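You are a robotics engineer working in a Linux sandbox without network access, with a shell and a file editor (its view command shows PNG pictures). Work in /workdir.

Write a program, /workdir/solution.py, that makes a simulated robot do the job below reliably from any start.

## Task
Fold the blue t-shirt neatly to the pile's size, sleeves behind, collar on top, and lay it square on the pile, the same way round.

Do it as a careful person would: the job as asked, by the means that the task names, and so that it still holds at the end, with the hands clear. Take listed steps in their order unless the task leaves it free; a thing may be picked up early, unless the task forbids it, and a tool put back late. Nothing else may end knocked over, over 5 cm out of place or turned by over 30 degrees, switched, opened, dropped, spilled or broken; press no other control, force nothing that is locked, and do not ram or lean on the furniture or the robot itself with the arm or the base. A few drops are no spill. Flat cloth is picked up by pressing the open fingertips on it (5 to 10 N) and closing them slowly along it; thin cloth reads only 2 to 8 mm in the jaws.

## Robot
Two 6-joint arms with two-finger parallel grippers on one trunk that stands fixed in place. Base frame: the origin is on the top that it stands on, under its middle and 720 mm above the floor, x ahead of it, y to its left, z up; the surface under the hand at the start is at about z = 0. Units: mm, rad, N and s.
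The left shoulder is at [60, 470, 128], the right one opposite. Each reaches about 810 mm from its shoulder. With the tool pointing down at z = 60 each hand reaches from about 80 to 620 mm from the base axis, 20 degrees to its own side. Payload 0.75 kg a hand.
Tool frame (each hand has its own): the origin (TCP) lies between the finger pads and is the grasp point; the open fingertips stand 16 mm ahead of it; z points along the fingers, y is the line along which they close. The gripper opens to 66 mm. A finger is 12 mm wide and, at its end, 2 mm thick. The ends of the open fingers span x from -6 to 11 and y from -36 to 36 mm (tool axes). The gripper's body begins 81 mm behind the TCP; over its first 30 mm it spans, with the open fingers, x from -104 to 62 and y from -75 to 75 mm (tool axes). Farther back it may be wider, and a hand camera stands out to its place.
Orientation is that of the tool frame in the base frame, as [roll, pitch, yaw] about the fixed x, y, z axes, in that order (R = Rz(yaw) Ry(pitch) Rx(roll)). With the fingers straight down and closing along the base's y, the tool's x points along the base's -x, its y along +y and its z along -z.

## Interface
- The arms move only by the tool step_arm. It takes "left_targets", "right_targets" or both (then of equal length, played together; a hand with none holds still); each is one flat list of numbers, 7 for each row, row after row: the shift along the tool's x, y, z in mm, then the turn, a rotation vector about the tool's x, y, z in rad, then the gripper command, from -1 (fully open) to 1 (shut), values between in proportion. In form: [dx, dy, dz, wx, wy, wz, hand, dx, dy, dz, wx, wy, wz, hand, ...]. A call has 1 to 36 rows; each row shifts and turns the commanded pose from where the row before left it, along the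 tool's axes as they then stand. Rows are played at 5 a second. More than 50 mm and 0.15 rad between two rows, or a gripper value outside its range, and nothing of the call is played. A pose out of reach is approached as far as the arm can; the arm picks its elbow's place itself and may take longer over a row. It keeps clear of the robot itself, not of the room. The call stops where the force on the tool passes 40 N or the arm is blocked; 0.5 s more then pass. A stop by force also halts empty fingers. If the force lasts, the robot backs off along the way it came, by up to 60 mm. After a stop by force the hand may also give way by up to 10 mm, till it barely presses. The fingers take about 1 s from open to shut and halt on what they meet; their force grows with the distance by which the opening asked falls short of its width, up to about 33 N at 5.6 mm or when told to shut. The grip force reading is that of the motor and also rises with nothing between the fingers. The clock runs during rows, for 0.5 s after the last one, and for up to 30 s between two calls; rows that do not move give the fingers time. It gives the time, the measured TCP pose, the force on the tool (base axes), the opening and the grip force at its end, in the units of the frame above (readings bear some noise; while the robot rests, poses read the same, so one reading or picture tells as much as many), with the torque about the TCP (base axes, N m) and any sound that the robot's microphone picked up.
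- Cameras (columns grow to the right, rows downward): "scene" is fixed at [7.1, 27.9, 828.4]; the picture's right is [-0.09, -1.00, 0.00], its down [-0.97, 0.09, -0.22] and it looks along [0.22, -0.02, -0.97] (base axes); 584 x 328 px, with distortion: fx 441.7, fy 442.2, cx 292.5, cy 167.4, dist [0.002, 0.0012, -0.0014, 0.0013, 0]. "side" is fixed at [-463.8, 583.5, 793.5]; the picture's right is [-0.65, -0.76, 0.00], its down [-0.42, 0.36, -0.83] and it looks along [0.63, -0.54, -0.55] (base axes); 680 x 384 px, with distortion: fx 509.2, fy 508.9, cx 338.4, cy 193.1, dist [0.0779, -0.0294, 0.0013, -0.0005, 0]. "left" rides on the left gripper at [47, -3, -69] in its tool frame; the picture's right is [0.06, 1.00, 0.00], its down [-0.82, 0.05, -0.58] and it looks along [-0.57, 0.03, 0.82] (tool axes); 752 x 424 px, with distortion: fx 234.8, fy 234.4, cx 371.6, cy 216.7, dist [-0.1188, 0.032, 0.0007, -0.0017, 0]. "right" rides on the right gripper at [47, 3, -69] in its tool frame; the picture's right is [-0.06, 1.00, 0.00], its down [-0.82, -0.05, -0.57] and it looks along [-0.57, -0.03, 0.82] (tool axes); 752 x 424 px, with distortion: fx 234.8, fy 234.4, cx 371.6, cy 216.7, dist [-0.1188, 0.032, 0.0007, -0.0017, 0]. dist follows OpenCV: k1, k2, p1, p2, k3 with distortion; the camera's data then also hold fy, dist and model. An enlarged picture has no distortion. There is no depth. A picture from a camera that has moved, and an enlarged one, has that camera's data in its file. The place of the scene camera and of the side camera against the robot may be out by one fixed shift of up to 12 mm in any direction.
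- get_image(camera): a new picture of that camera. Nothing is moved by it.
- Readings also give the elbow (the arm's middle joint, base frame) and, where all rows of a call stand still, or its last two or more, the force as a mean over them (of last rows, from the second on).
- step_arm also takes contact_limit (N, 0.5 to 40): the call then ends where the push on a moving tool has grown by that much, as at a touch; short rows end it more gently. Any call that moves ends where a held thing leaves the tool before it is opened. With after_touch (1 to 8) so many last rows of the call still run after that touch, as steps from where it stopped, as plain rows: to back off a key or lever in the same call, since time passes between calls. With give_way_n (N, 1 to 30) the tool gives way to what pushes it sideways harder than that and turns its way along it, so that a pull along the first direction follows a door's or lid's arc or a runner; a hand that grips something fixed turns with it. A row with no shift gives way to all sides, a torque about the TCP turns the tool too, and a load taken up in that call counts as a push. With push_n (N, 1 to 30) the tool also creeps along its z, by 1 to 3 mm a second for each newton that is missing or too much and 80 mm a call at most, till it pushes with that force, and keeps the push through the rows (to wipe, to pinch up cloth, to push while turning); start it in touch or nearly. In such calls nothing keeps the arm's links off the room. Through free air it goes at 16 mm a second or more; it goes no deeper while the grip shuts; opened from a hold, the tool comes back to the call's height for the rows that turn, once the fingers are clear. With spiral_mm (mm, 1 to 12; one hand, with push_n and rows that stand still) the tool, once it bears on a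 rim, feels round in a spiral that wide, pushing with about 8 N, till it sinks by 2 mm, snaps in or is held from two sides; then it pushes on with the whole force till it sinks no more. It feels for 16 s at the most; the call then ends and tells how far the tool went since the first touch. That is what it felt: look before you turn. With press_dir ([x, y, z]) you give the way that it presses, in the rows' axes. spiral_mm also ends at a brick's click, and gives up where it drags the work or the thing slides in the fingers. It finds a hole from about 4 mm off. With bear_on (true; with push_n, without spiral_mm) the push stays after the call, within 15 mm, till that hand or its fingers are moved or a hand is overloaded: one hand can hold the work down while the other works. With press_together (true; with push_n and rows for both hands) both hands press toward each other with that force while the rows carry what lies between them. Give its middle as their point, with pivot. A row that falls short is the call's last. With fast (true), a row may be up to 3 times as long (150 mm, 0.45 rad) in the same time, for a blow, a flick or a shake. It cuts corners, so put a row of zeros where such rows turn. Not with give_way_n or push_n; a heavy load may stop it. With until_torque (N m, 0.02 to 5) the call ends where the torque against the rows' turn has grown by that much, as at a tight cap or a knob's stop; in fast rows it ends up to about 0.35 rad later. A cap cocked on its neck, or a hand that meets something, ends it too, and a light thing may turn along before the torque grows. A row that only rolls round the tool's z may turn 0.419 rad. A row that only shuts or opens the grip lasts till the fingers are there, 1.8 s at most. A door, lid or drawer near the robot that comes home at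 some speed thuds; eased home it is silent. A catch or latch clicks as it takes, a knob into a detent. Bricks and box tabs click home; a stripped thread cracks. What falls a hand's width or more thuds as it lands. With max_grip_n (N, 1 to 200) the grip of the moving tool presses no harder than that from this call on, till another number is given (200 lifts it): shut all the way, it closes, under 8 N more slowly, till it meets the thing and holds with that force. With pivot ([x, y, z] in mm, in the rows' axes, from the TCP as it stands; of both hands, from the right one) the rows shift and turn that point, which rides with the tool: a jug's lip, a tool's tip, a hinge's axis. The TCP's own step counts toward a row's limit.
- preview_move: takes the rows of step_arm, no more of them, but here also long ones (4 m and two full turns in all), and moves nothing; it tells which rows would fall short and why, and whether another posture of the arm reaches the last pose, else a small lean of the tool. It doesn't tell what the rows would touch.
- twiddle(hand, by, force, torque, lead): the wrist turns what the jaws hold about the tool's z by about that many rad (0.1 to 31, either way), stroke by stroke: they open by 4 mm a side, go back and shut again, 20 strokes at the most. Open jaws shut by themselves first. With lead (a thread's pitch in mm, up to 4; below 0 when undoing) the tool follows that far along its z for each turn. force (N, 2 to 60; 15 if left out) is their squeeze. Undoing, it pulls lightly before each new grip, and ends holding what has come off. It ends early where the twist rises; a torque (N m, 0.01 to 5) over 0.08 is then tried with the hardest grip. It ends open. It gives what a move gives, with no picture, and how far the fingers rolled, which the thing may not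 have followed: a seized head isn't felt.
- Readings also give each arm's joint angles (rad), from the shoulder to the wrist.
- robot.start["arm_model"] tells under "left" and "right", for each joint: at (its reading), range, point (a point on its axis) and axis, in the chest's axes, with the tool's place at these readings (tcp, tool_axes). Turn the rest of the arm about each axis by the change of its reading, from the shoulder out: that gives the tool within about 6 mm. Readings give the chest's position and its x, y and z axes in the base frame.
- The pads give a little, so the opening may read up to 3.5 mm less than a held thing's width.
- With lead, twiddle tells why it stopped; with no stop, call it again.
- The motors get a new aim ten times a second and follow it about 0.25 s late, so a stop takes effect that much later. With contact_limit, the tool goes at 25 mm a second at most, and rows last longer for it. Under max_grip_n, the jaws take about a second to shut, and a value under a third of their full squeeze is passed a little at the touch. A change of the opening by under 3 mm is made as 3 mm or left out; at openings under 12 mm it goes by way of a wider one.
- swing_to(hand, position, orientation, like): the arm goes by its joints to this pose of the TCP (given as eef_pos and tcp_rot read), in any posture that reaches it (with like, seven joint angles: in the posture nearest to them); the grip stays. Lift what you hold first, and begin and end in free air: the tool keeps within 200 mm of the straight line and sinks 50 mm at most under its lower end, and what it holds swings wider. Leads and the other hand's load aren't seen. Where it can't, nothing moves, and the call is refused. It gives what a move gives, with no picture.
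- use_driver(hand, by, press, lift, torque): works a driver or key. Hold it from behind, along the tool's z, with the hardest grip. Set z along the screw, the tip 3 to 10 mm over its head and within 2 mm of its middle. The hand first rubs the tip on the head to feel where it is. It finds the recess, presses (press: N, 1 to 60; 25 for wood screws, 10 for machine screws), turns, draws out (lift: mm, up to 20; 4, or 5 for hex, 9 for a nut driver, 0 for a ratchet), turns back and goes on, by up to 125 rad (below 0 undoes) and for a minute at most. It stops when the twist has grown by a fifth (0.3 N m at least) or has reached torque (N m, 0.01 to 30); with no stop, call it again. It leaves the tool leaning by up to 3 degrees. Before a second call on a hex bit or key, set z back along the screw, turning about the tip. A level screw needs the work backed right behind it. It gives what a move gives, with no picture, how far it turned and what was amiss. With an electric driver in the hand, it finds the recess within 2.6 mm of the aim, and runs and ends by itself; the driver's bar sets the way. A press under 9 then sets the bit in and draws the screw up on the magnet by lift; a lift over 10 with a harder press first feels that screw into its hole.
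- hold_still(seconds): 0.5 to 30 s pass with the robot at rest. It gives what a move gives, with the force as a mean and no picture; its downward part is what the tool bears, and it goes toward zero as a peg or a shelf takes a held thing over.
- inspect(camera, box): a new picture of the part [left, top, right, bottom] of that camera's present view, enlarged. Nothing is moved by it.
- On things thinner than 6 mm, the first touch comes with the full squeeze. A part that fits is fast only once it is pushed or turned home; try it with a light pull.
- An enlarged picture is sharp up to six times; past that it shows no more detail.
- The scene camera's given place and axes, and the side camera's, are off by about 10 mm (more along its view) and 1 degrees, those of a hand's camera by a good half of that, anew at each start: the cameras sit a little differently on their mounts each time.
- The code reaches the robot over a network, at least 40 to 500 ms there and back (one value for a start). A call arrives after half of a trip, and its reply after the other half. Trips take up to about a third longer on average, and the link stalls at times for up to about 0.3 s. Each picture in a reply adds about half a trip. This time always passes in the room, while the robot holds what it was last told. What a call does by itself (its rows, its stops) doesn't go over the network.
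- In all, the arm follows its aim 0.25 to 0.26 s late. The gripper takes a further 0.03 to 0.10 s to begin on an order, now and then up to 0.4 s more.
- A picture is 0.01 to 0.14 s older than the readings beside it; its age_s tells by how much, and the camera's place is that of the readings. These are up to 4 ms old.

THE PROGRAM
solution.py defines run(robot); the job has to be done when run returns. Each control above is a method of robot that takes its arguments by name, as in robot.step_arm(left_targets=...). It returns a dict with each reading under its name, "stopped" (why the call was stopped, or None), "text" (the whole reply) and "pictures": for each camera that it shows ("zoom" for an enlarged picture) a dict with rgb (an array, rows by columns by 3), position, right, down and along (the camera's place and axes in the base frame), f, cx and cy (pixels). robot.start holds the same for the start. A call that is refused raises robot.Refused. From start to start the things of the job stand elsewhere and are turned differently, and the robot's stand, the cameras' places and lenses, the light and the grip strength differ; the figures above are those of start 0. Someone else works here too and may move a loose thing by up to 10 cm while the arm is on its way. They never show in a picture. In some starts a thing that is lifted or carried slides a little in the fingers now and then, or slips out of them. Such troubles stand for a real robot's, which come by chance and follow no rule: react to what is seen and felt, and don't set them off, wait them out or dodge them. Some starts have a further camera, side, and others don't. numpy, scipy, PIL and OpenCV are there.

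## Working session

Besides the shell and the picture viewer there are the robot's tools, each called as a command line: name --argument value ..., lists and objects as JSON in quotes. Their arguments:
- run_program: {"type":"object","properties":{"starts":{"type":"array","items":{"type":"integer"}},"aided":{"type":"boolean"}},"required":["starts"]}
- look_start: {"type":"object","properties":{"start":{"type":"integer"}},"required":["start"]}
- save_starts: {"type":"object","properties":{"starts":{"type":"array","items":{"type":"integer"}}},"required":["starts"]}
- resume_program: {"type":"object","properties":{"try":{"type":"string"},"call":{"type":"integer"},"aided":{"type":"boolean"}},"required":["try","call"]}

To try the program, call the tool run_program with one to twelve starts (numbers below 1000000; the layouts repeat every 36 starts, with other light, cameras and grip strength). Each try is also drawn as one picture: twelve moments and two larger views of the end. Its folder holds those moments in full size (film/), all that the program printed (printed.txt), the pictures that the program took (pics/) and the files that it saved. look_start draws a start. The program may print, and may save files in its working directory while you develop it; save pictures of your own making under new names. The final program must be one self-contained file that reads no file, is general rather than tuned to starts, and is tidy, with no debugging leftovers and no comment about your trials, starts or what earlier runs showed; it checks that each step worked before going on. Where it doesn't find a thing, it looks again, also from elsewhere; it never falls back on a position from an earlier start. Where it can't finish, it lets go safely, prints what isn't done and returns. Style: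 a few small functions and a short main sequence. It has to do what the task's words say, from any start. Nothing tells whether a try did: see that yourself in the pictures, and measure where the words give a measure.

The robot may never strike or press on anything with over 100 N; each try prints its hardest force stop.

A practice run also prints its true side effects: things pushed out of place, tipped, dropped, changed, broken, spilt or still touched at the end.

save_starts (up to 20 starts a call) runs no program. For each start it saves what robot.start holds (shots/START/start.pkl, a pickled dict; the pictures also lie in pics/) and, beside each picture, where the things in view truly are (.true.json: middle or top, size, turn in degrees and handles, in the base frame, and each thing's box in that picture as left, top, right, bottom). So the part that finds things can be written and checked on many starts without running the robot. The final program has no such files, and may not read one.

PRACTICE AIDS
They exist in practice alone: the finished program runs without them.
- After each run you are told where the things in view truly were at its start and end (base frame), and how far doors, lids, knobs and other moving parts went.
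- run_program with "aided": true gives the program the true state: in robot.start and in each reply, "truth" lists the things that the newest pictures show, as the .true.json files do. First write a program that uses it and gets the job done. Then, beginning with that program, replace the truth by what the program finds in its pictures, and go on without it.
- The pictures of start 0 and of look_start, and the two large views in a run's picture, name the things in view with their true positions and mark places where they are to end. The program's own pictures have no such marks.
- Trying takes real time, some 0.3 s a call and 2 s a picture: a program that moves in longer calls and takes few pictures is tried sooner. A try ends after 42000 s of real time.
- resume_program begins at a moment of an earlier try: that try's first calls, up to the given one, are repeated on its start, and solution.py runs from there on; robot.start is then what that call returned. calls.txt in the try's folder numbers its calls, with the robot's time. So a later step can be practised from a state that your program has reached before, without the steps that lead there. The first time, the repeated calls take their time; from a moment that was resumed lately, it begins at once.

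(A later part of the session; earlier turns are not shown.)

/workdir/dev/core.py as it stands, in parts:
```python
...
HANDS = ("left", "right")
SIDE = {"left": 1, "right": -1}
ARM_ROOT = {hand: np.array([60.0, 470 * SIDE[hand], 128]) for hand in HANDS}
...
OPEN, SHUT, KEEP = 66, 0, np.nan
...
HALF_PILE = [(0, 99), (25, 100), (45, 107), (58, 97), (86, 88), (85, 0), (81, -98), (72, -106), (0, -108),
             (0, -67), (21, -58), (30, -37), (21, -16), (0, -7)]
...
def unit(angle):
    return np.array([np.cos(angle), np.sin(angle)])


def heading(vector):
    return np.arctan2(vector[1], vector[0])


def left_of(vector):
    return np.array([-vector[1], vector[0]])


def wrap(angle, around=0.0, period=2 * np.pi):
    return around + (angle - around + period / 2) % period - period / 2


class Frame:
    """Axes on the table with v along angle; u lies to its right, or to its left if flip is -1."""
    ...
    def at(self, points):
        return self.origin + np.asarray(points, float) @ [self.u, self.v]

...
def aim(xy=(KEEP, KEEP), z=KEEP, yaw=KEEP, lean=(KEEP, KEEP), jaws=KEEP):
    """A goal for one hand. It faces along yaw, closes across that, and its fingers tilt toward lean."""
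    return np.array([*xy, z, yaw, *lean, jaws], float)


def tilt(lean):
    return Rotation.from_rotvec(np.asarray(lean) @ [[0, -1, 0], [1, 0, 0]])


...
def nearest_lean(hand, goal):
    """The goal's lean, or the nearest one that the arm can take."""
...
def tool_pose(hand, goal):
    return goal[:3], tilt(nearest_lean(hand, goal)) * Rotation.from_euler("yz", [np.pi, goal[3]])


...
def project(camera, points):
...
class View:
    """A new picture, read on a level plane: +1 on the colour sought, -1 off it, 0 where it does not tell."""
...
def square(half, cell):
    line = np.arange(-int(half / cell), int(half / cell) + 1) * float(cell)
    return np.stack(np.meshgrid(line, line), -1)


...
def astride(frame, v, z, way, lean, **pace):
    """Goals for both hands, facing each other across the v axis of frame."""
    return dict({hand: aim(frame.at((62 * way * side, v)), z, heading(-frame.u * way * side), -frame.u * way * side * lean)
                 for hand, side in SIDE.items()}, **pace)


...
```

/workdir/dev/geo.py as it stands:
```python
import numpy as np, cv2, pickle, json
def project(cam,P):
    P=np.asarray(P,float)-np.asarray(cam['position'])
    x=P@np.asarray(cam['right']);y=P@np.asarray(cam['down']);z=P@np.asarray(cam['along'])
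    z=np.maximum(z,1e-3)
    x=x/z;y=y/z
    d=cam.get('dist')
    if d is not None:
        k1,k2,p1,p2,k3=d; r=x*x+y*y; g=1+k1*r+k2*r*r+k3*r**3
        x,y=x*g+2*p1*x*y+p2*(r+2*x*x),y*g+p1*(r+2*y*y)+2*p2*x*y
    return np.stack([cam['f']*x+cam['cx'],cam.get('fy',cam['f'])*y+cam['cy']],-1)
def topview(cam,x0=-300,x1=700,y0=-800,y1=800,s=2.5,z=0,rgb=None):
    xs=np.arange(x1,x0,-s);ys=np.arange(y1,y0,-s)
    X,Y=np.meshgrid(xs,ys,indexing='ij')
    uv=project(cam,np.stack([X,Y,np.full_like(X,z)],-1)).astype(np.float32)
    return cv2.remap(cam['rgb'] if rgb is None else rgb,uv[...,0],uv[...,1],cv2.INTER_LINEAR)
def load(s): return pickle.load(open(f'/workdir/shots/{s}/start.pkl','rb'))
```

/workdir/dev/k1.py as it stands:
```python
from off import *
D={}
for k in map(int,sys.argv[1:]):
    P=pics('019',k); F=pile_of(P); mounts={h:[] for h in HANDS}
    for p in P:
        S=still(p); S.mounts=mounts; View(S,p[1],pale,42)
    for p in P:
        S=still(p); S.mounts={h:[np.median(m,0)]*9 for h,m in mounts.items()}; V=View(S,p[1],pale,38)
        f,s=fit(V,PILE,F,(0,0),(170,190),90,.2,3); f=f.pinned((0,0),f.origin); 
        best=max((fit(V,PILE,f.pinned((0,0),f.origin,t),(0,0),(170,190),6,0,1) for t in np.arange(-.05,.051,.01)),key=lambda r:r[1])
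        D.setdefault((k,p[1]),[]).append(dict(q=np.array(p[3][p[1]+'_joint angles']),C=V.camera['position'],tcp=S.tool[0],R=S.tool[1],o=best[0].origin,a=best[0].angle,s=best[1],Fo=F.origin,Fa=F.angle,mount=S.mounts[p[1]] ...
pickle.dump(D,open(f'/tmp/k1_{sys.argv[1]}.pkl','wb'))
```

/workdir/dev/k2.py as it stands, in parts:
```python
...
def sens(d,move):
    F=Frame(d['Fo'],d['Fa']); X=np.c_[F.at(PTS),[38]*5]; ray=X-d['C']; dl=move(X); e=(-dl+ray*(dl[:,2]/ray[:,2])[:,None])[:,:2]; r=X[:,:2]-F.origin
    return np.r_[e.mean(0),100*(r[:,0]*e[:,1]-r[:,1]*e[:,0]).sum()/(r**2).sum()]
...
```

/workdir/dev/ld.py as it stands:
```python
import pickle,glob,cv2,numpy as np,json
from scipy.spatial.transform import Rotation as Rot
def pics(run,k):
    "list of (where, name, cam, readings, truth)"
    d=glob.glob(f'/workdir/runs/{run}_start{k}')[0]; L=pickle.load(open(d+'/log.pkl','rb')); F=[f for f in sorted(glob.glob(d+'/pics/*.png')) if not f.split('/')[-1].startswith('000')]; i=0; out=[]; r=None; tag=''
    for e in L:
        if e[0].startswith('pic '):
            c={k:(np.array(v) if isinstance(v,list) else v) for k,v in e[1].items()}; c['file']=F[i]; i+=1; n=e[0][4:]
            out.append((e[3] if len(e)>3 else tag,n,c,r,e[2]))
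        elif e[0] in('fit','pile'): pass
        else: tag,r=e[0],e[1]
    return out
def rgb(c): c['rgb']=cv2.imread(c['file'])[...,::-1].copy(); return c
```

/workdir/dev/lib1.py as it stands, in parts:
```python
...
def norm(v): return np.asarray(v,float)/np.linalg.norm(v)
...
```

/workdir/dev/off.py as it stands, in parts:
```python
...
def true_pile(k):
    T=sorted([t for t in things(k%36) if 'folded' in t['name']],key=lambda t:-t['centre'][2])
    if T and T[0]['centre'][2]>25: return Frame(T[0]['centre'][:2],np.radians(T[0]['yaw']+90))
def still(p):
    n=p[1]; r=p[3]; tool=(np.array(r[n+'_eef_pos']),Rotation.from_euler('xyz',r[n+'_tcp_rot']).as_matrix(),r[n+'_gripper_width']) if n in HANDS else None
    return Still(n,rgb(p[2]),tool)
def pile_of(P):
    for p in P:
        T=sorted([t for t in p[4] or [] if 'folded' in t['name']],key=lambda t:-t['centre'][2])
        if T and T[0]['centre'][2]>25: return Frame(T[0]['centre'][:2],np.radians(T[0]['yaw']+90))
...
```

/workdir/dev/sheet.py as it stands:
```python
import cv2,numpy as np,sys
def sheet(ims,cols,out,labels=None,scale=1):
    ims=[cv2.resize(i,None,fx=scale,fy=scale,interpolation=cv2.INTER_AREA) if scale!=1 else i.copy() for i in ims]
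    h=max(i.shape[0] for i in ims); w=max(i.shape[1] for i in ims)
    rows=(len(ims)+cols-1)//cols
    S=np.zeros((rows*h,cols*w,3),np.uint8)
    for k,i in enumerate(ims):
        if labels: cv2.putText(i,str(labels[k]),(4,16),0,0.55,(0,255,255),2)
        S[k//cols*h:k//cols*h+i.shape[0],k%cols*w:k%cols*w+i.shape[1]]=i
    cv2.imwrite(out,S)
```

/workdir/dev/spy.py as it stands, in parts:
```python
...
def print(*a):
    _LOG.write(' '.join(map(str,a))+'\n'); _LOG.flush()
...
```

```bash
cd /workdir/dev
python3 - <<'E'
import pickle,numpy as np,glob
from scipy.spatial.transform import Rotation as R
for k in (0,4,18,23):
    L=pickle.load(open(f'/workdir/runs/017_start{k}/log.pkl','rb')); h='left' if k in(0,23) else 'right'; o={}
    for e in L:
        if isinstance(e[1],dict) and h+'_eef_pos' in e[1]:
            p=np.array(e[1][h+'_eef_pos']); w=e[1][h+'_gripper_width']
            if p[2]<30 and w>40:
                tips=p+R.from_euler('xyz',e[1][h+'_tcp_rot']).apply([(x,s*w/2,16) for s in(-1,1) for x in(-6,11)]); o.setdefault(tuple(e[2][h][:2]),[]).append((round(tips[:,2].min(),1),round(e[1][h+'_force'][2])))
    for q,v in o.items(): print(k,np.array(q),sorted((float(a),b) for a,b in v)[:4])
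E
cat > k3.py <<'E'
from k2 import *
def geo(h,p,R):
    f=R[:,2]; w=p-200*f; root=ARM_ROOT[h]; arm=w-root; L=np.linalg.norm(arm); lev=np.linalg.norm(arm[:2]); sl=np.arctan2(lev,arm[2])+np.arccos(min(L/606,1)); fo=np.r_[arm[:2]/lev*np.sin(sl),np.cos(sl)]
    n=np.r_[left_of(arm[:2])/lev,0]; c=np.cross(fo,f); c/=np.linalg.norm(c)
    return [(root,np.array([0,0,1.])),(root,n),(w-300*fo,n),(w,fo),(w,c),(w,f)]
def design(h,L):
    A=[]
    for d in L:
        cols=[sens(d,lambda X:np.cross(a,X-p))*np.radians(1) for p,a in geo(h,d['tcp'],d['R'])]
        cols+=[sens(d,lambda X:np.cross(a,X-d['tcp']-16*d['R'][:,2]))*np.radians(1) for a in d['R'].T[:2]]
        cols+=[sens(d,lambda X:np.array([0,0,1.])+0*X)]
        F=Frame(d['Fo'],d['Fa']); cols+=[np.r_[F.u,0],np.r_[F.v,0],np.r_[0,0,1.745]]
        A.append(np.transpose(cols))
    return np.array(A),np.array([np.r_[d['o']-d['Fo'],100*wrap(d['a']-d['Fa'])] for d in L])
if __name__=='__main__':
  keys=sorted(D); AY={kh:design(kh[1],[d for d in D[kh] if d['s']>.38]) for kh in keys}
  for sd in([1,1,1,2.5,2.5,2.5,.7,.7],[1,.3,.3,2.5,2.5,2.5,.7,.7],[.4,.3,.3,2.5,2.5,2.5,.7,.7]):
    n=len(keys); rows=[];ys=[]
    for i,kh in enumerate(keys):
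        A,y=AY[kh]; A=A.reshape(-1,12); B=np.zeros((len(A),8*n+4)); B[:,8*i:8*i+8]=A[:,:8]; B[:,-4:]=A[:,8:]; rows.append(B); ys.append(y.ravel())
    B=np.vstack(rows); y=np.concatenate(ys); S=np.r_[np.tile(sd,n),10,10,10,3]; w=np.ones(len(y))
    for it in range(5):
        x=np.linalg.solve(B.T@(B*w[:,None])/4+np.diag(1/S**2),B.T@(y*w)/4); r=y-B@x; w=1/(1+(r/4)**2)
    X=x[:-4].reshape(-1,8); print(sd,'rms %.2f med %.2f'%(r.std(),np.median(abs(r))),'global z,u,v,yaw',x[-4:],'\n mean',X.mean(0),'sd',X.std(0))
  print(X)
E
python3 k3.py
```

```text
0 [290. 480.] [(0.5, 5), (1.1, 6), (1.7, 5), (4.6, 5)]
0 [350. 330.] [(-1.7, 17), (-1.5, 16), (-1.5, 17), (-1.2, 5)]
0 [370. -50.] [(-2.3, 6), (-2.2, 8), (-2.2, 13), (-1.9, 13)]
4 [ 290. -480.] [(-0.3, 18), (-0.2, 16), (-0.2, 17), (5.2, 6)]
4 [ 350. -330.] [(-0.8, -1), (-0.7, 0), (-0.1, 5), (0.8, 6)]
4 [370.  50.] [(-0.9, 13), (-0.8, 8), (-0.7, 8), (-0.7, 10)]
18 [ 290. -480.] [(1.2, 8), (1.3, 7), (1.3, 9), (6.1, 5)]
18 [ 350. -330.] [(0.6, 18), (0.8, 11), (0.8, 20), (0.9, 20)]
18 [370.  50.] [(-1.3, 6), (-1.3, 8), (-1.1, 5), (-1.1, 6)]
23 [290. 480.] [(-1.2, 4), (-0.5, 6), (0.7, 5), (4.9, 5)]
23 [350. 330.] [(-3.8, 18), (-3.8, 21), (-3.7, 3), (-3.6, 9)]
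23 [370. -50.] [(-6.0, 9)]
[1, 1, 1, 2.5, 2.5, 2.5, 0.7, 0.7] rms 1.88 med 0.83 global z,u,v,yaw [ 5.5  0.3 -0.9  0.8] 
 mean [-0.1  0.4 -0.2 -0.1  0.3 -0.6 -0.   0.3] sd [0.9 0.5 0.8 2.2 2.  2.5 0.4 0.5]
[1, 0.3, 0.3, 2.5, 2.5, 2.5, 0.7, 0.7] rms 1.97 med 0.89 global z,u,v,yaw [ 4.1  0.5 -1.3  0.8] 
 mean [-0.1  0.1 -0.  -0.1  0.3 -0.5 -0.   0.3] sd [0.9 0.2 0.3 2.2 1.7 2.6 0.4 0.5]
[0.4, 0.3, 0.3, 2.5, 2.5, 2.5, 0.7, 0.7] rms 2.00 med 0.91 global z,u,v,yaw [ 4.1  1.7 -1.4  0.8] 
 mean [-0.1  0.1 -0.  -0.1  0.2 -0.5 -0.   0.4] sd [0.6 0.2 0.3 2.1 1.6 2.5 0.4 0.5]
[[ 0.2 -0.  -0.2  0.5  1.9  1.7 -0.4  0.4]
 [ 0.2 -0.  -0.1 -4.3  1.5 -4.4 -0.   1.1]
 [-0.4  0.3  0.2  1.4 -0.6 -1.  -0.1  0.7]
 [ 0.6 -0.1 -0.2 -4.3  0.7  1.2 -0.1  0.4]
 [ 0.8  0.1 -0.3 -0.5  2.2  0.5 -0.3  0.9]
 [-0.4 -0.1 -0.1  0.4  1.  -1.4  0.2  0.2]
 [ 0.1 -0.   0.1  0.7  0.8  1.7 -0.3  1. ]
 [ 0.5  0.2  0.1 -1.  -0.9  1.4 -0.6  0.8]
 [-0.8  0.5  0.6 -1.3 -3.8 -1.8  0.3  0.5]
 [-1.3  0.1 -0.2  3.4  1.   1.6  0.  -0.2]
 [-0.8  0.2  0.2  1.  -1.7 -1.2  0.5  0.3]
 [ 0.3 -0.3 -0.  -2.5  0.1 -0.6 -0.2  0.3]
 [-0.1  0.2  0.2  0.6 -1.8 -1.2  1.  -0.7]
 [-0.3  0.1 -0.3  0.7 -0.4  2.6  0.3 -0.3]
 [ 0.7 -0.2 -0.5  3.   2.5 -0.3  0.2  0.4]
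 [-0.7  0.1 -0.2  1.2  1.5 -7.4 -0.4 -0.1]]
```

```bash
cd /workdir/dev; cat > k4.py <<'E'
from k3 import *
def view_goal(h,T,dx,dy,turn):
    place=np.r_[np.clip(T+(dx,dy*SIDE[h]),(130,-330),(380,330)),330]; ray=T-place[:2]; yaw=heading(place-ARM_ROOT[h])+turn
    lean=unit(heading(ray))*np.arctan2(np.linalg.norm(ray),296)-0.19*unit(yaw)
    R=tilt(lean)*Rotation.from_euler('yz',[np.pi,yaw]); tcp=place-R.apply([47,0,-69]); return aim(tcp[:2],tcp[2],yaw,lean,OPEN)
def analyse(k,near,far,use):
    F=true_pile(k) or Frame((75,215),np.radians(151)); rows=[]; way=-np.sign(F.v[0]); E=[]; dev=0
    for i,h in enumerate(HANDS):
        L=[]
        for v in (near if F.origin[1]*SIDE[h]>0 else far):
            g=view_goal(h,F.origin,*v); p,R=tool_pose(h,g); dev=max(dev,np.linalg.norm(nearest_lean(h,g)-g[4:6])); L.append(dict(Fo=F.origin,Fa=F.angle,o=F.origin,a=F.angle,tcp=p,R=R.as_matrix(),C=p+R.apply([47,0,-69])))
        A=design(h,L)[0].reshape(-1,12); B=np.zeros((len(A),20)); B[:,8*i:8*i+8]=A[:,:8]; B[:,16:]=A[:,8:]; rows.append(B)
        for v,z in((135,254),(-108,69)):
            p,R=tool_pose(h,astride(F,v,z,way,.75)[h]); e=np.zeros((3,20)); e[:,8*i:8*i+6]=np.transpose([np.cross(a,p-q)*np.radians(1) for q,a in geo(h,p,R.as_matrix())])
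            e[:2,17]=-F.u; e[:2,18]=-F.v; e[:2,19]=-left_of(p[:2]-F.origin)*np.radians(1); E.append(e)
    B=np.vstack(rows); S=np.r_[np.tile([.6,.25,.3,2.3,2.3,2.5,.5,.5],2),2,1e3,1e3,1e3]; u=np.r_[use,use,0,1,1,1]>0; Bu=B[:,u]
    K=np.zeros((20,len(B))); K[u]=np.linalg.solve(Bu.T@Bu/4+np.diag(1/S[u]**2),Bu.T/4); G=K@B-np.eye(20); C=G@np.diag(S**2)@G.T+K@K.T*4
    St=S.copy(); St[17:]=0
    return [np.sqrt(np.trace(e@C@e.T)) for e in E],[np.sqrt(np.trace(e@np.diag(St**2)@e.T)) for e in E],dev
N5=[(0,0,0),(140,0,1.5),(0,-140,-1.5),(-90,0,-1.5),(60,90,1.5)]; F5=[(0,130,0),(0,280,0),(130,200,1.4),(-70,200,-1.4),(60,120,-1.4)]
N3=[(0,0,0),(140,0,1.5),(0,-140,-1.5)]; F3=[(0,130,-1.4),(0,280,0),(130,200,1.4)]
U6=[(0,0,0),(140,0,1.5),(0,-140,-1.5),(-90,0,-1.5),(100,-100,0),(60,90,1.5)]
if __name__=='__main__':
  for nm,n,f in(('3',N3,F3),('5',N5,F5),('10',N5*2,F5*2)):
    for use in([0,0,0,1,1,1,0,0],[1,0,0,1,1,1,0,0],[1,1,1,1,1,1,0,0],[1]*8):
        R=[analyse(k,n,f,use) for k in(0,7,12,17,34)]; print(nm,use,np.mean([r[0] for r in R],0),'raw',np.mean([r[1] for r in R],0),[round(r[2],1) for r in R])
E
python3 k4.py
```

```text
3 [0, 0, 0, 1, 1, 1, 0, 0] [10.6 10.1 11.7 13. ] raw [13.  12.1 12.1 10.9] [np.float64(0.3), np.float64(0.6), np.float64(0.1), np.float64(0.3), np.float64(0.3)]
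3 [1, 0, 0, 1, 1, 1, 0, 0] [10.5  9.9 11.4 12.7] raw [13.  12.1 12.1 10.9] [np.float64(0.3), np.float64(0.6), np.float64(0.1), np.float64(0.3), np.float64(0.3)]
3 [1, 1, 1, 1, 1, 1, 0, 0] [10.   9.7 11.2 12.6] raw [13.  12.1 12.1 10.9] [np.float64(0.3), np.float64(0.6), np.float64(0.1), np.float64(0.3), np.float64(0.3)]
3 [1, 1, 1, 1, 1, 1, 1, 1] [ 8.6  8.5  9.7 10.8] raw [13.  12.1 12.1 10.9] [np.float64(0.3), np.float64(0.6), np.float64(0.1), np.float64(0.3), np.float64(0.3)]
5 [0, 0, 0, 1, 1, 1, 0, 0] [ 8.7  8.6  9.9 11.4] raw [13.  12.1 12.1 10.9] [np.float64(0.6), np.float64(0.9), np.float64(0.4), np.float64(0.6), np.float64(0.3)]
5 [1, 0, 0, 1, 1, 1, 0, 0] [ 8.6  8.4 10.1 11.8] raw [13.  12.1 12.1 10.9] [np.float64(0.6), np.float64(0.9), np.float64(0.4), np.float64(0.6), np.float64(0.3)]
5 [1, 1, 1, 1, 1, 1, 0, 0] [ 7.8  8.   9.8 11.5] raw [13.  12.1 12.1 10.9] [np.float64(0.6), np.float64(0.9), np.float64(0.4), np.float64(0.6), np.float64(0.3)]
5 [1, 1, 1, 1, 1, 1, 1, 1] [6.3 6.2 7.6 8.5] raw [13.  12.1 12.1 10.9] [np.float64(0.6), np.float64(0.9), np.float64(0.4), np.float64(0.6), np.float64(0.3)]
10 [0, 0, 0, 1, 1, 1, 0, 0] [ 8.5  8.3  9.7 11.2] raw [13.  12.1 12.1 10.9] [np.float64(0.6), np.float64(0.9), np.float64(0.4), np.float64(0.6), np.float64(0.3)]
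10 [1, 0, 0, 1, 1, 1, 0, 0] [ 8.4  8.  10.5 12.3] raw [13.  12.1 12.1 10.9] [np.float64(0.6), np.float64(0.9), np.float64(0.4), np.float64(0.6), np.float64(0.3)]
10 [1, 1, 1, 1, 1, 1, 0, 0] [ 7.1  7.6 10.1 11.9] raw [13.  12.1 12.1 10.9] [np.float64(0.6), np.float64(0.9), np.float64(0.4), np.float64(0.6), np.float64(0.3)]
10 [1, 1, 1, 1, 1, 1, 1, 1] [5.1 5.  6.7 7.3] raw [13.  12.1 12.1 10.9] [np.float64(0.6), np.float64(0.9), np.float64(0.4), np.float64(0.6), np.float64(0.3)]
```

```bash
cd /workdir/dev; cat > k5.py <<'E'
from k3 import *
import itertools
def view_goal(h,T,dx,dy,H,turn):
    place=np.r_[np.clip(T+(dx,dy*SIDE[h]),(110,-330),(380,330)),34+H]; ray=T-place[:2]; yaw=heading(place-ARM_ROOT[h])+turn*SIDE[h]
    lean=unit(heading(ray))*np.arctan2(np.linalg.norm(ray),H)-0.19*unit(yaw)
    R=tilt(lean)*Rotation.from_euler('yz',[np.pi,yaw]); tcp=place-R.apply([47,0,-69]); return aim(tcp[:2],tcp[2],yaw,lean,OPEN)
KS=(0,7,12,17,34,20,32,28,13)
def rowsfor(k,near,v):
    F=true_pile(k); h=[h for h in HANDS if (F.origin[1]*SIDE[h]>0)==near][0]; i=0 if near else 1
    g=view_goal(h,F.origin,*v); p,R=tool_pose(h,g); dev=np.linalg.norm(nearest_lean(h,g)-g[4:6]); C=p+R.apply([47,0,-69])
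    A=design(h,[dict(Fo=F.origin,Fa=F.angle,o=F.origin,a=F.angle,tcp=p,R=R.as_matrix(),C=C)])[0][0]; B=np.zeros((3,20)); B[:,8*i:8*i+8]=A[:,:8]; B[:,16:]=A[:,8:]
    ob=np.linalg.norm(C[:2]-F.origin)/(C[2]-34)
    return B/(1.3+2*ob),dev+(np.linalg.norm((p-ARM_ROOT[h])[:2])<175)+(ob>.95)+(p[2]<125)
def targets(k):
    F=true_pile(k); way=-np.sign(F.v[0]); E=[]
    for i,near in enumerate((True,False)):
        h=[h for h in HANDS if (F.origin[1]*SIDE[h]>0)==near][0]
        for v,z in((135,254),(-108,69)):
            p,R=tool_pose(h,astride(F,v,z,way,.75)[h]); e=np.zeros((3,20)); e[:,8*i:8*i+6]=np.transpose([np.cross(a,p-q)*np.radians(1) for q,a in geo(h,p,R.as_matrix())])
            e[:2,17]=-F.u; e[:2,18]=-F.v; e[:2,19]=-left_of(p[:2]-F.origin)*np.radians(1); E.append(e)
    return E
S=np.r_[np.tile([.6,.25,.3,2.3,2.3,2.5,.5,.5],2),2,1e3,1e3,1e3]; E={k:targets(k) for k in KS}
def cost(sel,C):
    out=[]
    for k in KS:
        B=np.vstack([C[c][k] for c in sel]); P=np.linalg.inv(B.T@B+np.diag(1/S**2)); out.append([np.trace(e@P@e.T) for e in E[k]])
    return np.sqrt(np.mean(out,0))
if __name__=='__main__':
    C={}
    for near in(True,False):
      for v in itertools.product((-80,0,80,150),(-200,-100,0,80) if near else (0,80,160,260),(190,260,350),(-2.4,-1.2,0,1.2,2.4)):
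        r={}
        for k in KS:
            r[k],dev=rowsfor(k,near,v)
            if dev>.2: break
        else: C[near,v]=r
    print(len(C),sum(c[0] for c in C)); pickle.dump(C,open('/tmp/C.pkl','wb'))
    sel=[c for c in C if c[0]][:1]
    for n in range(14):
        sel.append(min(C,key=lambda c:(cost(sel+[c],C)**2).sum()))
        if n==0: sel=sel[1:]
        print(sel[-1],cost(sel,C))
E
time python3 k5.py
```

```text
179 147
(True, (0, 80, 190, 2.4)) [15.8 17.5 25.2 24.9]
(True, (-80, 0, 190, -2.4)) [ 7.9  7.1 15.6 14.4]
(False, (0, 160, 190, -2.4)) [6.8 6.2 8.  7.6]
(False, (150, 260, 350, -2.4)) [6.5 6.  7.3 6.7]
(False, (-80, 80, 190, -2.4)) [6.3 5.8 6.7 6. ]
(True, (80, -100, 350, -2.4)) [5.7 5.2 6.5 5.8]
(True, (0, 0, 190, 0)) [5.3 4.9 6.2 5.6]
(True, (0, 0, 190, -2.4)) [5.  4.6 6.1 5.5]
(False, (-80, 80, 190, 2.4)) [5.  4.6 5.8 5.2]
(True, (150, 80, 350, -1.2)) [4.7 4.4 5.7 5.1]
(True, (-80, -100, 350, -1.2)) [4.6 4.3 5.6 5. ]
(True, (80, -100, 350, 2.4)) [4.4 4.1 5.5 5. ]
(True, (0, 0, 190, 2.4)) [4.3 3.8 5.4 4.8]
(True, (-80, 0, 350, -2.4)) [4.2 3.7 5.3 4.7]
real	0m2.493s
user	0m2.671s
sys	0m0.028s
```

```bash
cd /workdir/dev; cat > k6.py <<'E'
from off import *
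# edge measurements for all survey views
RIM=np.array(HALF_PILE[:9]+[(-u,v) for u,v in HALF_PILE[7::-1]],float)
def samples(rim):
    P=[];N=[]
    for a,b in zip(rim,rim[1:]):
        n=max(1,int(np.linalg.norm(b-a)/12))
        for t in(np.arange(n)+.5)/n: P.append(a+(b-a)*t); N.append(left_of(unit(heading(b-a))))
    return np.array(P),np.array(N)
PP,NN=samples(RIM)
if __name__=='__main__':
  D={}
  for f in glob.glob('/tmp/k1_*.pkl'): D.update(pickle.load(open(f,'rb')))
  for k in map(int,sys.argv[1:]):
    P={p[2]['file']:p for p in pics('019',k)}
    for h in HANDS:
      for d in D[k,h]:
        S=still(P[d['file']]); S.mounts={h:[d['mount']]*9}; V=View(S,h,pale,35); f=Frame(d['o'],d['a']); t=np.arange(-12,12.1,.5)
        e=V(f.at(PP[:,None]+NN[:,None]*t[:,None])); c=np.cumsum(e,1); i=c.argmax(1); m=c.max(1)
        d['Y']=np.c_[f.at(PP+NN*(t[i]+.25)[:,None]),[35]*len(PP)]; d['good']=np.minimum(m,m-c[:,-1])*.5
  pickle.dump({kh:L for kh,L in D.items() if str(kh[0]) in sys.argv[1:]},open(f'/tmp/k6_{sys.argv[1]}.pkl','wb'))
E
python3 k6.py 1 7 20 32 & python3 k6.py 17 26 13 29; wait
cat > k7.py <<'E'
from k3 import *
from k6 import PP,NN
D={}
for f in glob.glob('/tmp/k6_*.pkl'): D.update(pickle.load(open(f,'rb')))
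def lin(h,d,PP=PP,face=0.0):
    "rows: 8 arm params, dz, pile u,v,yaw ; y ; index"
    F=Frame(d['Fo'],d['Fa']); n=NN@[F.u,F.v]; X=np.c_[F.at(PP),[35]*len(PP)]; ray=X-d['C']; slope=(ray[:,:2]*n).sum(1)/-ray[:,2]
    ok=(d['good']>3)&(slope>face)&(d['s']>.3)
    def s(dl): return ((-dl+ray*(dl[:,2]/ray[:,2])[:,None])[:,:2]*n).sum(1)
    cols=[s(np.cross(a,X-p))*np.radians(1) for p,a in geo(h,d['tcp'],d['R'])]+[s(np.cross(a,X-d['tcp']-16*d['R'][:,2]))*np.radians(1) for a in d['R'].T[:2]]+[s(np.array([0,0,1.])+0*X)]
    cols+=[NN[:,0],NN[:,1],(PP[:,0]*NN[:,1]-PP[:,1]*NN[:,0])*np.radians(1)]
    return np.transpose(cols)[ok],((d['Y']-X)[:,:2]*n).sum(1)[ok],np.nonzero(ok)[0],slope[ok]
SD=np.array([.6,.25,.3,2.3,2.3,2.5,.5,.5])
def solve(B,y,S,sig):
    w=np.ones(len(y))
    for it in range(6):
        x=np.linalg.solve(B.T@(B*w[:,None])/sig**2+np.diag(1/S**2),B.T@(y*w)/sig**2); r=y-B@x; w=1/(1+(r/2.5)**2)
    return x,r
if __name__=='__main__':
    keys=sorted(D); n=len(keys); m=len(PP); rows=[];ys=[];I=[];SL=[]
    for i,kh in enumerate(keys):
      for d in D[kh]:
        A,y,ix,sl=lin(kh[1],d); B=np.zeros((len(A),8*n+2*m)); B[:,8*i:8*i+8]=A[:,:8]; B[np.arange(len(A)),8*n+ix]=1; B[np.arange(len(A)),8*n+m+ix]=A[:,8]; rows.append(B); ys.append(y); I.append(ix); SL.append(sl)
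    x,r=solve(np.vstack(rows),np.concatenate(ys),np.r_[np.tile(SD,n),[10]*m,[5]*m],4); print(len(r),r.std(),np.median(abs(r))); SL=np.concatenate(SL)
    print([(a,np.median(r[(SL>a)&(SL<a+.25)]).round(1)) for a in np.arange(0,2,.25)])
    off,dz=x[8*n:8*n+m],x[8*n+m:]; print(np.c_[PP+NN*off[:,None],35-dz].round().astype(int).tolist()); print(x[:8*n].reshape(-1,8))
    pickle.dump((dict(zip(keys,x[:8*n].reshape(-1,8))),off,dz),open('/tmp/ref.pkl','wb'))
E
python3 k7.py
```

```text
9657 3.378780533730317 0.6685934481765745
[(np.float64(0.0), np.float64(0.0)), (np.float64(0.25), np.float64(-0.0)), (np.float64(0.5), np.float64(-0.1)), (np.float64(0.75), np.float64(0.0)), (np.float64(1.0), np.float64(0.1)), (np.float64(1.25), np.float64(0.2)), (np.float64(1.5), np.float64(2.1)), (np.float64(1.75), np.float64(nan))]
[[6, 95, 30], [19, 96, 31], [36, 102, 32], [51, 102, 31], [64, 93, 32], [78, 88, 33], [87, 82, 32], [87, 69, 35], [87, 57, 35], [87, 44, 35], [88, 31, 36], [87, 19, 36], [86, 6, 38], [86, -6, 39], [86, -18, 39], [85, -31, 39], [85, -43, 38], [85, -55, 37], [85, -67, 36], [85, -80, 36], [84, -92, 35], [78, -104, 33], [66, -107, 32], [54, -109, 31], [42, -110, 31], [30, -110, 31], [18, -111, 32], [6, -112, 32], [-6, -112, 32], [-18, -111, 32], [-30, -110, 33], [-42, -109, 35], [-54, -108, 36], [-66, -107, 36], [-77, -103, 34], [-83, -92, 38], [-85, -80, 38], [-85, -67, 38], [-85, -55, 39], [-86, -43, 39], [-87, -31, 39], [-89, -19, 39], [-89, -6, 40], [-89, 6, 40], [-90, 19, 40], [-90, 31, 40], [-90, 44, 40], [-91, 57, 39], [-93, 69, 37], [-93, 82, 34], [-79, 91, 33], [-65, 95, 35], [-54, 105, 32], [-37, 99, 32], [-19, 96, 31], [-6, 95, 30]]
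[[-0.2 -0.   0.1  1.1  2.   1.2 -0.2  0.4]
 [ 0.7 -0.1  0.  -4.1  1.4 -3.3 -0.   1. ]
 [-0.9  0.4  0.3  2.3 -0.5 -1.3 -0.1  0.6]
 [ 1.6  0.1  0.1 -4.5  0.5  2.6 -0.1  0.4]
 [ 0.5 -0.1 -0.  -0.4  2.4  0.3 -0.3  0.9]
 [-0.2 -0.2 -0.3  0.7  1.3 -1.1  0.   0.2]
 [-0.5  0.2  0.1  1.7  0.8  0.9 -0.1  1.1]
 [ 1.2  0.1 -0.1 -0.9 -0.6  1.8 -0.5  0.7]
 [-1.5  0.1  0.3 -1.1 -4.  -2.5  0.3  0.2]
 [-1.6 -0.3 -0.4  3.8  1.6  0.7  0.1 -0.2]
 [-1.2 -0.2 -0.3  1.2 -1.7 -1.2  0.6  0.2]
 [ 0.8  0.  -0.2 -3.5  0.3 -0.8 -0.1  0.2]
 [-0.5  0.5  0.7  0.8 -2.9 -1.7  1.1 -0.9]
 [-0.4 -0.4 -0.2  0.4 -0.5  3.2  0.1 -0.1]
 [-0.2  0.   0.2  3.7  1.5 -0.5  0.3  0.4]
 [-1.1 -0.2 -0.1  1.5  1.9 -7.7 -0.6  0. ]]
numpy/_core/fromnumeric.py:3860: RuntimeWarning: Mean of empty slice.
  return _methods._mean(a, axis=axis, dtype=dtype,
numpy/_core/_methods.py:144: RuntimeWarning: invalid value encountered in scalar divide
  ret = ret.dtype.type(ret / rcount)
```

```bash
cd /workdir/dev; cat > k8.py <<'E'
from k7 import *
ref,off,dz=pickle.load(open('/tmp/ref.pkl','rb')); rng=np.random.default_rng(0)
def targets(k):
    F=true_pile(k); way=-np.sign(F.v[0]); E=[]
    for i,h in enumerate(HANDS):
        for v,z in((135,254),(-108,69)):
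            p,R=tool_pose(h,astride(F,v,z,way,.75)[h]); e=np.zeros((3,20)); e[:,8*i:8*i+6]=np.transpose([np.cross(a,p-q)*np.radians(1) for q,a in geo(h,p,R.as_matrix())])
            e[:2,17]=-F.u; e[:2,18]=-F.v; e[:2,19]=-left_of(p[:2]-F.origin)*np.radians(1); E.append(e)
    return E if F.origin[1]>0 else E[2:]+E[:2]
KS=sorted({k for k,h in D}); E={k:targets(k) for k in KS}; Ls={kh:[lin(kh[1],d) for d in D[kh]] for kh in D}
sym=(off+off[::-1])/2; dzs=(dz+dz[::-1])/2
for name,o,z in(('raw',0*off,0*dz),('sym',sym,0*dz),('sym+z',sym,dzs),('full',off,dz)):
 for use in([1]*8,[1,0,0,1,1,1,0,0],[1,0,0,1,1,1,1,1]):
  out=''
  for n in(3,5,8):
    R=[]
    for k in KS:
      for t in range(12):
        rows=[];ys=[]
        for i,h in enumerate(HANDS):
            for j in rng.choice([j for j,l in enumerate(Ls[k,h]) if len(l[1])>12],n,replace=False):
                A,y,ix,_=Ls[k,h][j]; B=np.zeros((len(A),20)); B[:,8*i:8*i+8]=A[:,:8]; B[:,16:]=A[:,8:]; rows.append(B); ys.append(y-o[ix]-A[:,8]*z[ix])
        x,r=solve(np.vstack(rows),np.concatenate(ys),np.r_[SD*use+1e-6,SD*use+1e-6,1e-6,1e3,1e3,1e3],4); x0=np.r_[ref[k,'left'],ref[k,'right'],0,0,0,0]
        R.append([np.linalg.norm(e@(x-x0)) for e in E[k]])
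    out+=' %d %s'%(n,np.sqrt(np.mean(np.square(R),0)))
  print(name,use,out)
print('none',np.sqrt(np.mean([[np.linalg.norm(e@np.r_[ref[k,'left'],ref[k,'right'],0,0,0,0])**2 for e in E[k]] for k in KS],0)))
E
python3 k8.py
```

```text
raw [1, 1, 1, 1, 1, 1, 1, 1]  3 [ 9.2  8.4 10.3 10.7] 5 [8.6 7.5 9.4 9.1] 8 [8.2 7.4 9.2 9. ]
raw [1, 0, 0, 1, 1, 1, 0, 0]  3 [10.8 10.8 10.4 11.1] 5 [9.9 8.7 9.5 9.6] 8 [9.1 8.  9.4 9.5]
raw [1, 0, 0, 1, 1, 1, 1, 1]  3 [ 9.5  9.8  9.9 10.7] 5 [ 9.1  7.6 10.2  9.2] 8 [ 9.   6.4 10.4  9.3]
sym [1, 1, 1, 1, 1, 1, 1, 1]  3 [7.6 7.7 7.2 8.1] 5 [6.7 5.  6.8 6.4] 8 [6.1 4.7 6.4 6.1]
sym [1, 0, 0, 1, 1, 1, 0, 0]  3 [10.2 11.5  8.9 10.7] 5 [9.  7.8 7.5 8.2] 8 [9.3 8.3 7.6 8. ]
sym [1, 0, 0, 1, 1, 1, 1, 1]  3 [8.9 8.4 8.  8.6] 5 [8.  6.6 7.5 7.2] 8 [7.4 4.9 8.  6.9]
sym+z [1, 1, 1, 1, 1, 1, 1, 1]  3 [7.3 7.1 7.1 7.8] 5 [5.3 4.5 5.4 5. ] 8 [4.7 4.2 4.8 4.4]
sym+z [1, 0, 0, 1, 1, 1, 0, 0]  3 [11.1 11.   9.1  9.2] 5 [9.3 8.7 7.4 6.9] 8 [9.  8.3 7.3 6.8]
sym+z [1, 0, 0, 1, 1, 1, 1, 1]  3 [7.1 6.6 6.9 6.7] 5 [6.3 5.1 6.7 5.8] 8 [6.2 4.8 6.6 5.1]
full [1, 1, 1, 1, 1, 1, 1, 1]  3 [6.7 6.2 6.  5.9] 5 [5.1 4.1 4.9 3.6] 8 [4.3 3.8 4.6 3.4]
full [1, 0, 0, 1, 1, 1, 0, 0]  3 [ 9.5 10.1  7.7  8.1] 5 [8.5 8.4 7.  7.3] 8 [9.  7.8 7.2 6.3]
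full [1, 0, 0, 1, 1, 1, 1, 1]  3 [7.1 7.3 6.4 6.4] 5 [5.6 5.4 6.3 5.4] 8 [5.3 4.4 6.  4.7]
none [10.5 10.4  8.   9.9]
```

```bash
cd /workdir/dev; cat > k9.py <<'E'
from k7 import *
import itertools
cam0=pickle.load(open('/workdir/shots/0/start.pkl','rb'))['pictures']
def view_goal(h,F,spot,dist,a,b,turn):
    T=F.at((0,spot)); out=unit(heading(T-ARM_ROOT[h][:2])); slant=a*out+b*SIDE[h]*left_of(out); yaw=heading(out)+turn*SIDE[h]; lean=slant-.19*unit(yaw)
    R=tilt(lean)*Rotation.from_euler('yz',[np.pi,yaw]); tcp=np.r_[T,35]-R.apply((47,0,-69)+dist*np.array([-.19,0,.98])); return aim(tcp[:2],tcp[2],yaw,lean,OPEN)
BODY=np.array([(x,y,-81) for x in(-104,62) for y in(-75,75)]+[(0,y,16) for y in(-36,36)]+[(x,0,-220) for x in(-30,30)])
m=len(PP); KS=(0,7,12,17,34,20,32,28,13,23,5,11)
def info(k,near,v):
    F=true_pile(k); h=[h for h in HANDS if (F.origin[1]*SIDE[h]>0)==near][0]; i=0 if near else 1
    g=view_goal(h,F,*v); p,R=tool_pose(h,g); dev=np.linalg.norm(nearest_lean(h,g)-g[4:6]); C=p+R.apply([47,0,-69]); Q=p+R.apply(BODY)
    bad=dev>.22 or Q[:,2].min()<(68 if near else 85) or np.linalg.norm((Q-ARM_ROOT[h])[Q[:,2]<260,:2],axis=1).min()<75 or np.linalg.norm((p-ARM_ROOT[h])[:2])<150 or Q[:,0].min()<-140 or Q[:,0].max()>520 or (np.hypot(Q[:,0]+np.interp(Q[:,2],[100,420],[0,100]),Q[:,1])).min()<75
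    cam=dict(cam0['left'],position=C,right=R.apply([0,1,0]),down=R.apply([-.82,0,-.57]),along=R.apply([-.57,0,.82])); px=project(cam,np.c_[F.at(PP),[35]*m]); x,y=abs(px[:,0]-376),px[:,1]
    vis=(y>20)&(y<400)&(x<330)&((y<150)|(x<55))
    A,_,ix,_=lin(h,dict(Fo=F.origin,Fa=F.angle,tcp=p,R=R.as_matrix(),C=C,s=1,good=vis*9,Y=np.zeros((m,3))))
    B=np.zeros((len(A),20+m)); B[:,8*i:8*i+8]=A[:,:8]; B[:,16:20]=A[:,8:]; B[np.arange(len(A)),20+ix]=1
    N=np.eye(len(A))*(.7+v[1]/300)**2+A[:,3:6]@A[:,3:6].T*.25**2+A[:,9:11]@A[:,9:11].T*.7**2
    return B.T@np.linalg.solve(N,B) if len(A) else B.T@B,bad or len(A)<8
def targets(k):
    F=true_pile(k); way=-np.sign(F.v[0]); E=[]
    for i,near in enumerate((True,False)):
        h=[h for h in HANDS if (F.origin[1]*SIDE[h]>0)==near][0]
        for v,z in((135,254),(-108,69)):
            p,R=tool_pose(h,astride(F,v,z,way,.75)[h]); e=np.zeros((3,20+m)); e[:,8*i:8*i+6]=np.transpose([np.cross(a,p-q)*np.radians(1) for q,a in geo(h,p,R.as_matrix())])
            e[:2,17]=-F.u; e[:2,18]=-F.v; e[:2,19]=-left_of(p[:2]-F.origin)*np.radians(1); E.append(e)
    return E
dd=np.linalg.norm(PP[:,None]-PP,axis=2); K=np.exp(-(dd/50)**2)*1.5**2+np.eye(m)*.5
P0=np.zeros((20+m,20+m)); P0[:20,:20]=np.diag(1/np.r_[SD,SD,2,1e3,1e3,1e3]**2); P0[20:,20:]=np.linalg.inv(K); E={k:targets(k) for k in KS}
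def cost(sel,C): return np.sqrt(np.mean([[np.trace(e@P@e.T) for e in E[k]] for k in KS[::2] for P in[np.linalg.inv(P0+sum(C[c][k] for c in sel))]],0))
if __name__=='__main__':
    C={}
    for near in(True,False):
      for v in itertools.product((-85,0,85),(120,200,340),(-.3,0,.2) if near else (.4,.65,.9),(-.3,0,.3),(-2.5,-1.5,0,1.5,2.5)):
        r={}
        for k in KS:
            r[k],bad=info(k,near,v)
            if bad: break
        else: C[near,v]=r
    print(len(C),sum(c[0] for c in C)); sel=[]
    for n in range(12):
        sel.append(min((c for c in C if c not in sel),key=lambda c:(cost(sel+[c],C)**2).sum())); print(sel[-1],cost(sel,C))
    print([c[1] for c in C if not c[0]])
E
time python3 k9.py
```

```text
Traceback (most recent call last):
  File "/workdir/dev/k9.py", line 36, in <module>
    r[k],bad=info(k,near,v)
             ~~~~^^^^^^^^^^
  File "/workdir/dev/k9.py", line 12, in info
    bad=dev>.22 or Q[:,2].min()<(68 if near else 85) or np.linalg.norm((Q-ARM_ROOT[h])[Q[:,2]<260,:2],axis=1).min()<75 or np.linalg.norm((p-ARM_ROOT[h])[:2])<150 or Q[:,0].min()<-140 or Q[:,0].max()>520 or (np.hypot(Q[:,0]+np.interp(Q[:,2],[100,420],[0,100]),Q[:,1])).min()<75
                                                        ~~~~~~~~~~~~~~~~~~~~~~~~~~~~~~~~~~~~~~~~~~~~~~~~~~~~~~~~~^^
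ValueError: zero-size array to reduction operation minimum which has no identity

real	0m0.457s
user	0m0.620s
sys	0m0.039s
```

```bash
cd /workdir/dev; sed -i 's/\[Q\[:,2\]<260,:2\],axis=1).min()/[Q[:,2]<260,:2],axis=1).min(initial=999)/' k9.py; time python3 k9.py
```

```text
155 127
(False, (85, 200, 0.4, 0, 2.5)) [18.  18.   6.6  9.7]
(True, (85, 200, 0.2, -0.3, 2.5)) [4.9 7.2 5.1 7.1]
(False, (0, 340, 0.9, -0.3, -2.5)) [4.2 5.6 3.5 4.1]
(True, (0, 200, 0.2, 0.3, -2.5)) [3.1 3.6 3.2 3.7]
(True, (-85, 200, 0.2, -0.3, 1.5)) [2.8 2.7 3.1 3.4]
(False, (0, 340, 0.9, 0, 0)) [2.7 2.6 2.6 2.8]
(True, (85, 200, -0.3, 0.3, 2.5)) [2.4 2.4 2.6 2.7]
(False, (85, 340, 0.9, -0.3, 2.5)) [2.4 2.4 2.4 2.4]
(True, (-85, 200, 0, -0.3, 2.5)) [2.3 2.2 2.4 2.4]
(False, (0, 200, 0.9, -0.3, 0)) [2.3 2.2 2.3 2.2]
(False, (0, 340, 0.4, 0, 2.5)) [2.3 2.2 2.2 2.1]
(True, (85, 120, -0.3, -0.3, -2.5)) [2.1 2.1 2.1 2.1]
[(-85, 340, 0.65, -0.3, -2.5), (-85, 340, 0.65, -0.3, 2.5), (-85, 340, 0.9, -0.3, 0), (-85, 340, 0.9, -0.3, 1.5), (-85, 340, 0.9, -0.3, 2.5), (0, 200, 0.65, 0, 1.5), (0, 200, 0.9, -0.3, 0), (0, 340, 0.4, 0, 2.5), (0, 340, 0.65, -0.3, -2.5), (0, 340, 0.65, -0.3, -1.5), (0, 340, 0.65, -0.3, 1.5), (0, 340, 0.65, -0.3, 2.5), (0, 340, 0.65, 0, 1.5), (0, 340, 0.9, -0.3, -2.5), (0, 340, 0.9, -0.3, -1.5), (0, 340, 0.9, -0.3, 0), (0, 340, 0.9, -0.3, 1.5), (0, 340, 0.9, -0.3, 2.5), (0, 340, 0.9, 0, 0), (0, 340, 0.9, 0, 1.5), (85, 200, 0.4, 0, 2.5), (85, 340, 0.4, -0.3, -2.5), (85, 340, 0.65, -0.3, 2.5), (85, 340, 0.65, 0, 1.5), (85, 340, 0.9, -0.3, 0), (85, 340, 0.9, -0.3, 1.5), (85, 340, 0.9, -0.3, 2.5), (85, 340, 0.9, 0, 1.5)]
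real	0m3.973s
user	0m4.066s
sys	0m0.112s
```

```bash
cd /workdir/dev; cat > k10.py <<'E'
from k9 import *
import k9
def ev(near,far):
    sel=[(True,v) for v in near]+[(False,v) for v in far]; C={}; bad=[]
    for c in sel:
        C[c]={}
        for k in list(range(33))+[34,35]:
            C[c][k],b=info(k,*c)
            if b: bad.append((c,k))
    print(cost(sel,C)); o={}
    for c,k in bad: o.setdefault(c,[]).append(k)
    print(o)
ev([(0,340,0,0,0),(0,220,.2,.25,-1.8),(85,130,0,0,0),(-85,130,0,0,0),(0,220,.2,-.25,1.8)],[(0,340,.65,-.3,-1.8),(0,340,.9,0,0),(0,200,.9,-.3,0),(0,200,.65,0,1.5),(0,340,.6,0,1.8)])
ev([(0,340,0,0,0),(0,200,0,.25,-1.8),(0,200,-.2,0,0),(0,200,0,-.25,1.8),(0,340,0,-.2,1.8)],[(0,340,.65,-.3,-1.8),(0,340,.9,0,0),(0,200,.9,-.3,0),(0,200,.65,0,1.5),(0,340,.6,0,1.8)])
ev([(0,340,0,0,0),(0,200,0,.25,-1.8),(0,200,-.2,0,0),(0,200,0,-.25,1.8)],[(0,340,.65,-.3,-1.8),(0,340,.9,0,0),(0,200,.9,-.3,0),(0,220,.65,0,1.8)])
ev([(0,340,0,-.2,-1.8),(50,170,0,0,-1.6),(0,200,-.2,0,0),(-50,170,0,0,1.6),(0,340,0,0,1.8)],[(0,340,.65,-.3,-1.8),(0,220,.75,-.2,-1.5),(0,300,.85,-.1,0),(0,200,.7,-.1,1.5),(0,340,.6,-.1,1.8)])
E
python3 k10.py
```

```text
[2.5 2.6 2.8 2.7]
{(True, (85, 130, 0, 0, 0)): [0, 4, 9, 11, 31, 32], (True, (-85, 130, 0, 0, 0)): [12, 23]}
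[2.9 2.8 2.8 2.8]
{(True, (0, 200, 0, 0.25, -1.8)): [34], (True, (0, 200, -0.2, 0, 0)): [23]}
[3.1 3.  3.  2.9]
{(True, (0, 200, 0, 0.25, -1.8)): [34], (True, (0, 200, -0.2, 0, 0)): [23], (False, (0, 220, 0.65, 0, 1.8)): [23]}
[3.2 3.2 3.  2.9]
{(True, (0, 200, -0.2, 0, 0)): [23], (False, (0, 220, 0.75, -0.2, -1.5)): [4, 5, 9, 11, 12, 13, 14, 22, 23, 24, 31, 32, 34], (False, (0, 300, 0.85, -0.1, 0)): [23]}
```

```bash
cd /workdir/dev; cat > g5.py <<'E'
from off import *
ims=[];lab=[]
for k,ix in((12,[2,4]),(23,[4,-5])):
    P=pics('018',k); F=pile_of(P)
    for i in ix:
        p=P[i]; V=View(still(p),p[1],pale,35); ims+=[p[2]['rgb'][...,::-1],cv2.cvtColor(np.uint8(V.evidence*127+128),cv2.COLOR_GRAY2BGR)]; lab+=[f'{k} {p[0]}','']
sheet(ims,2,'/workdir/view/a.png',lab,.9)
E
python3 g5.py
```

```text
(no output)
```

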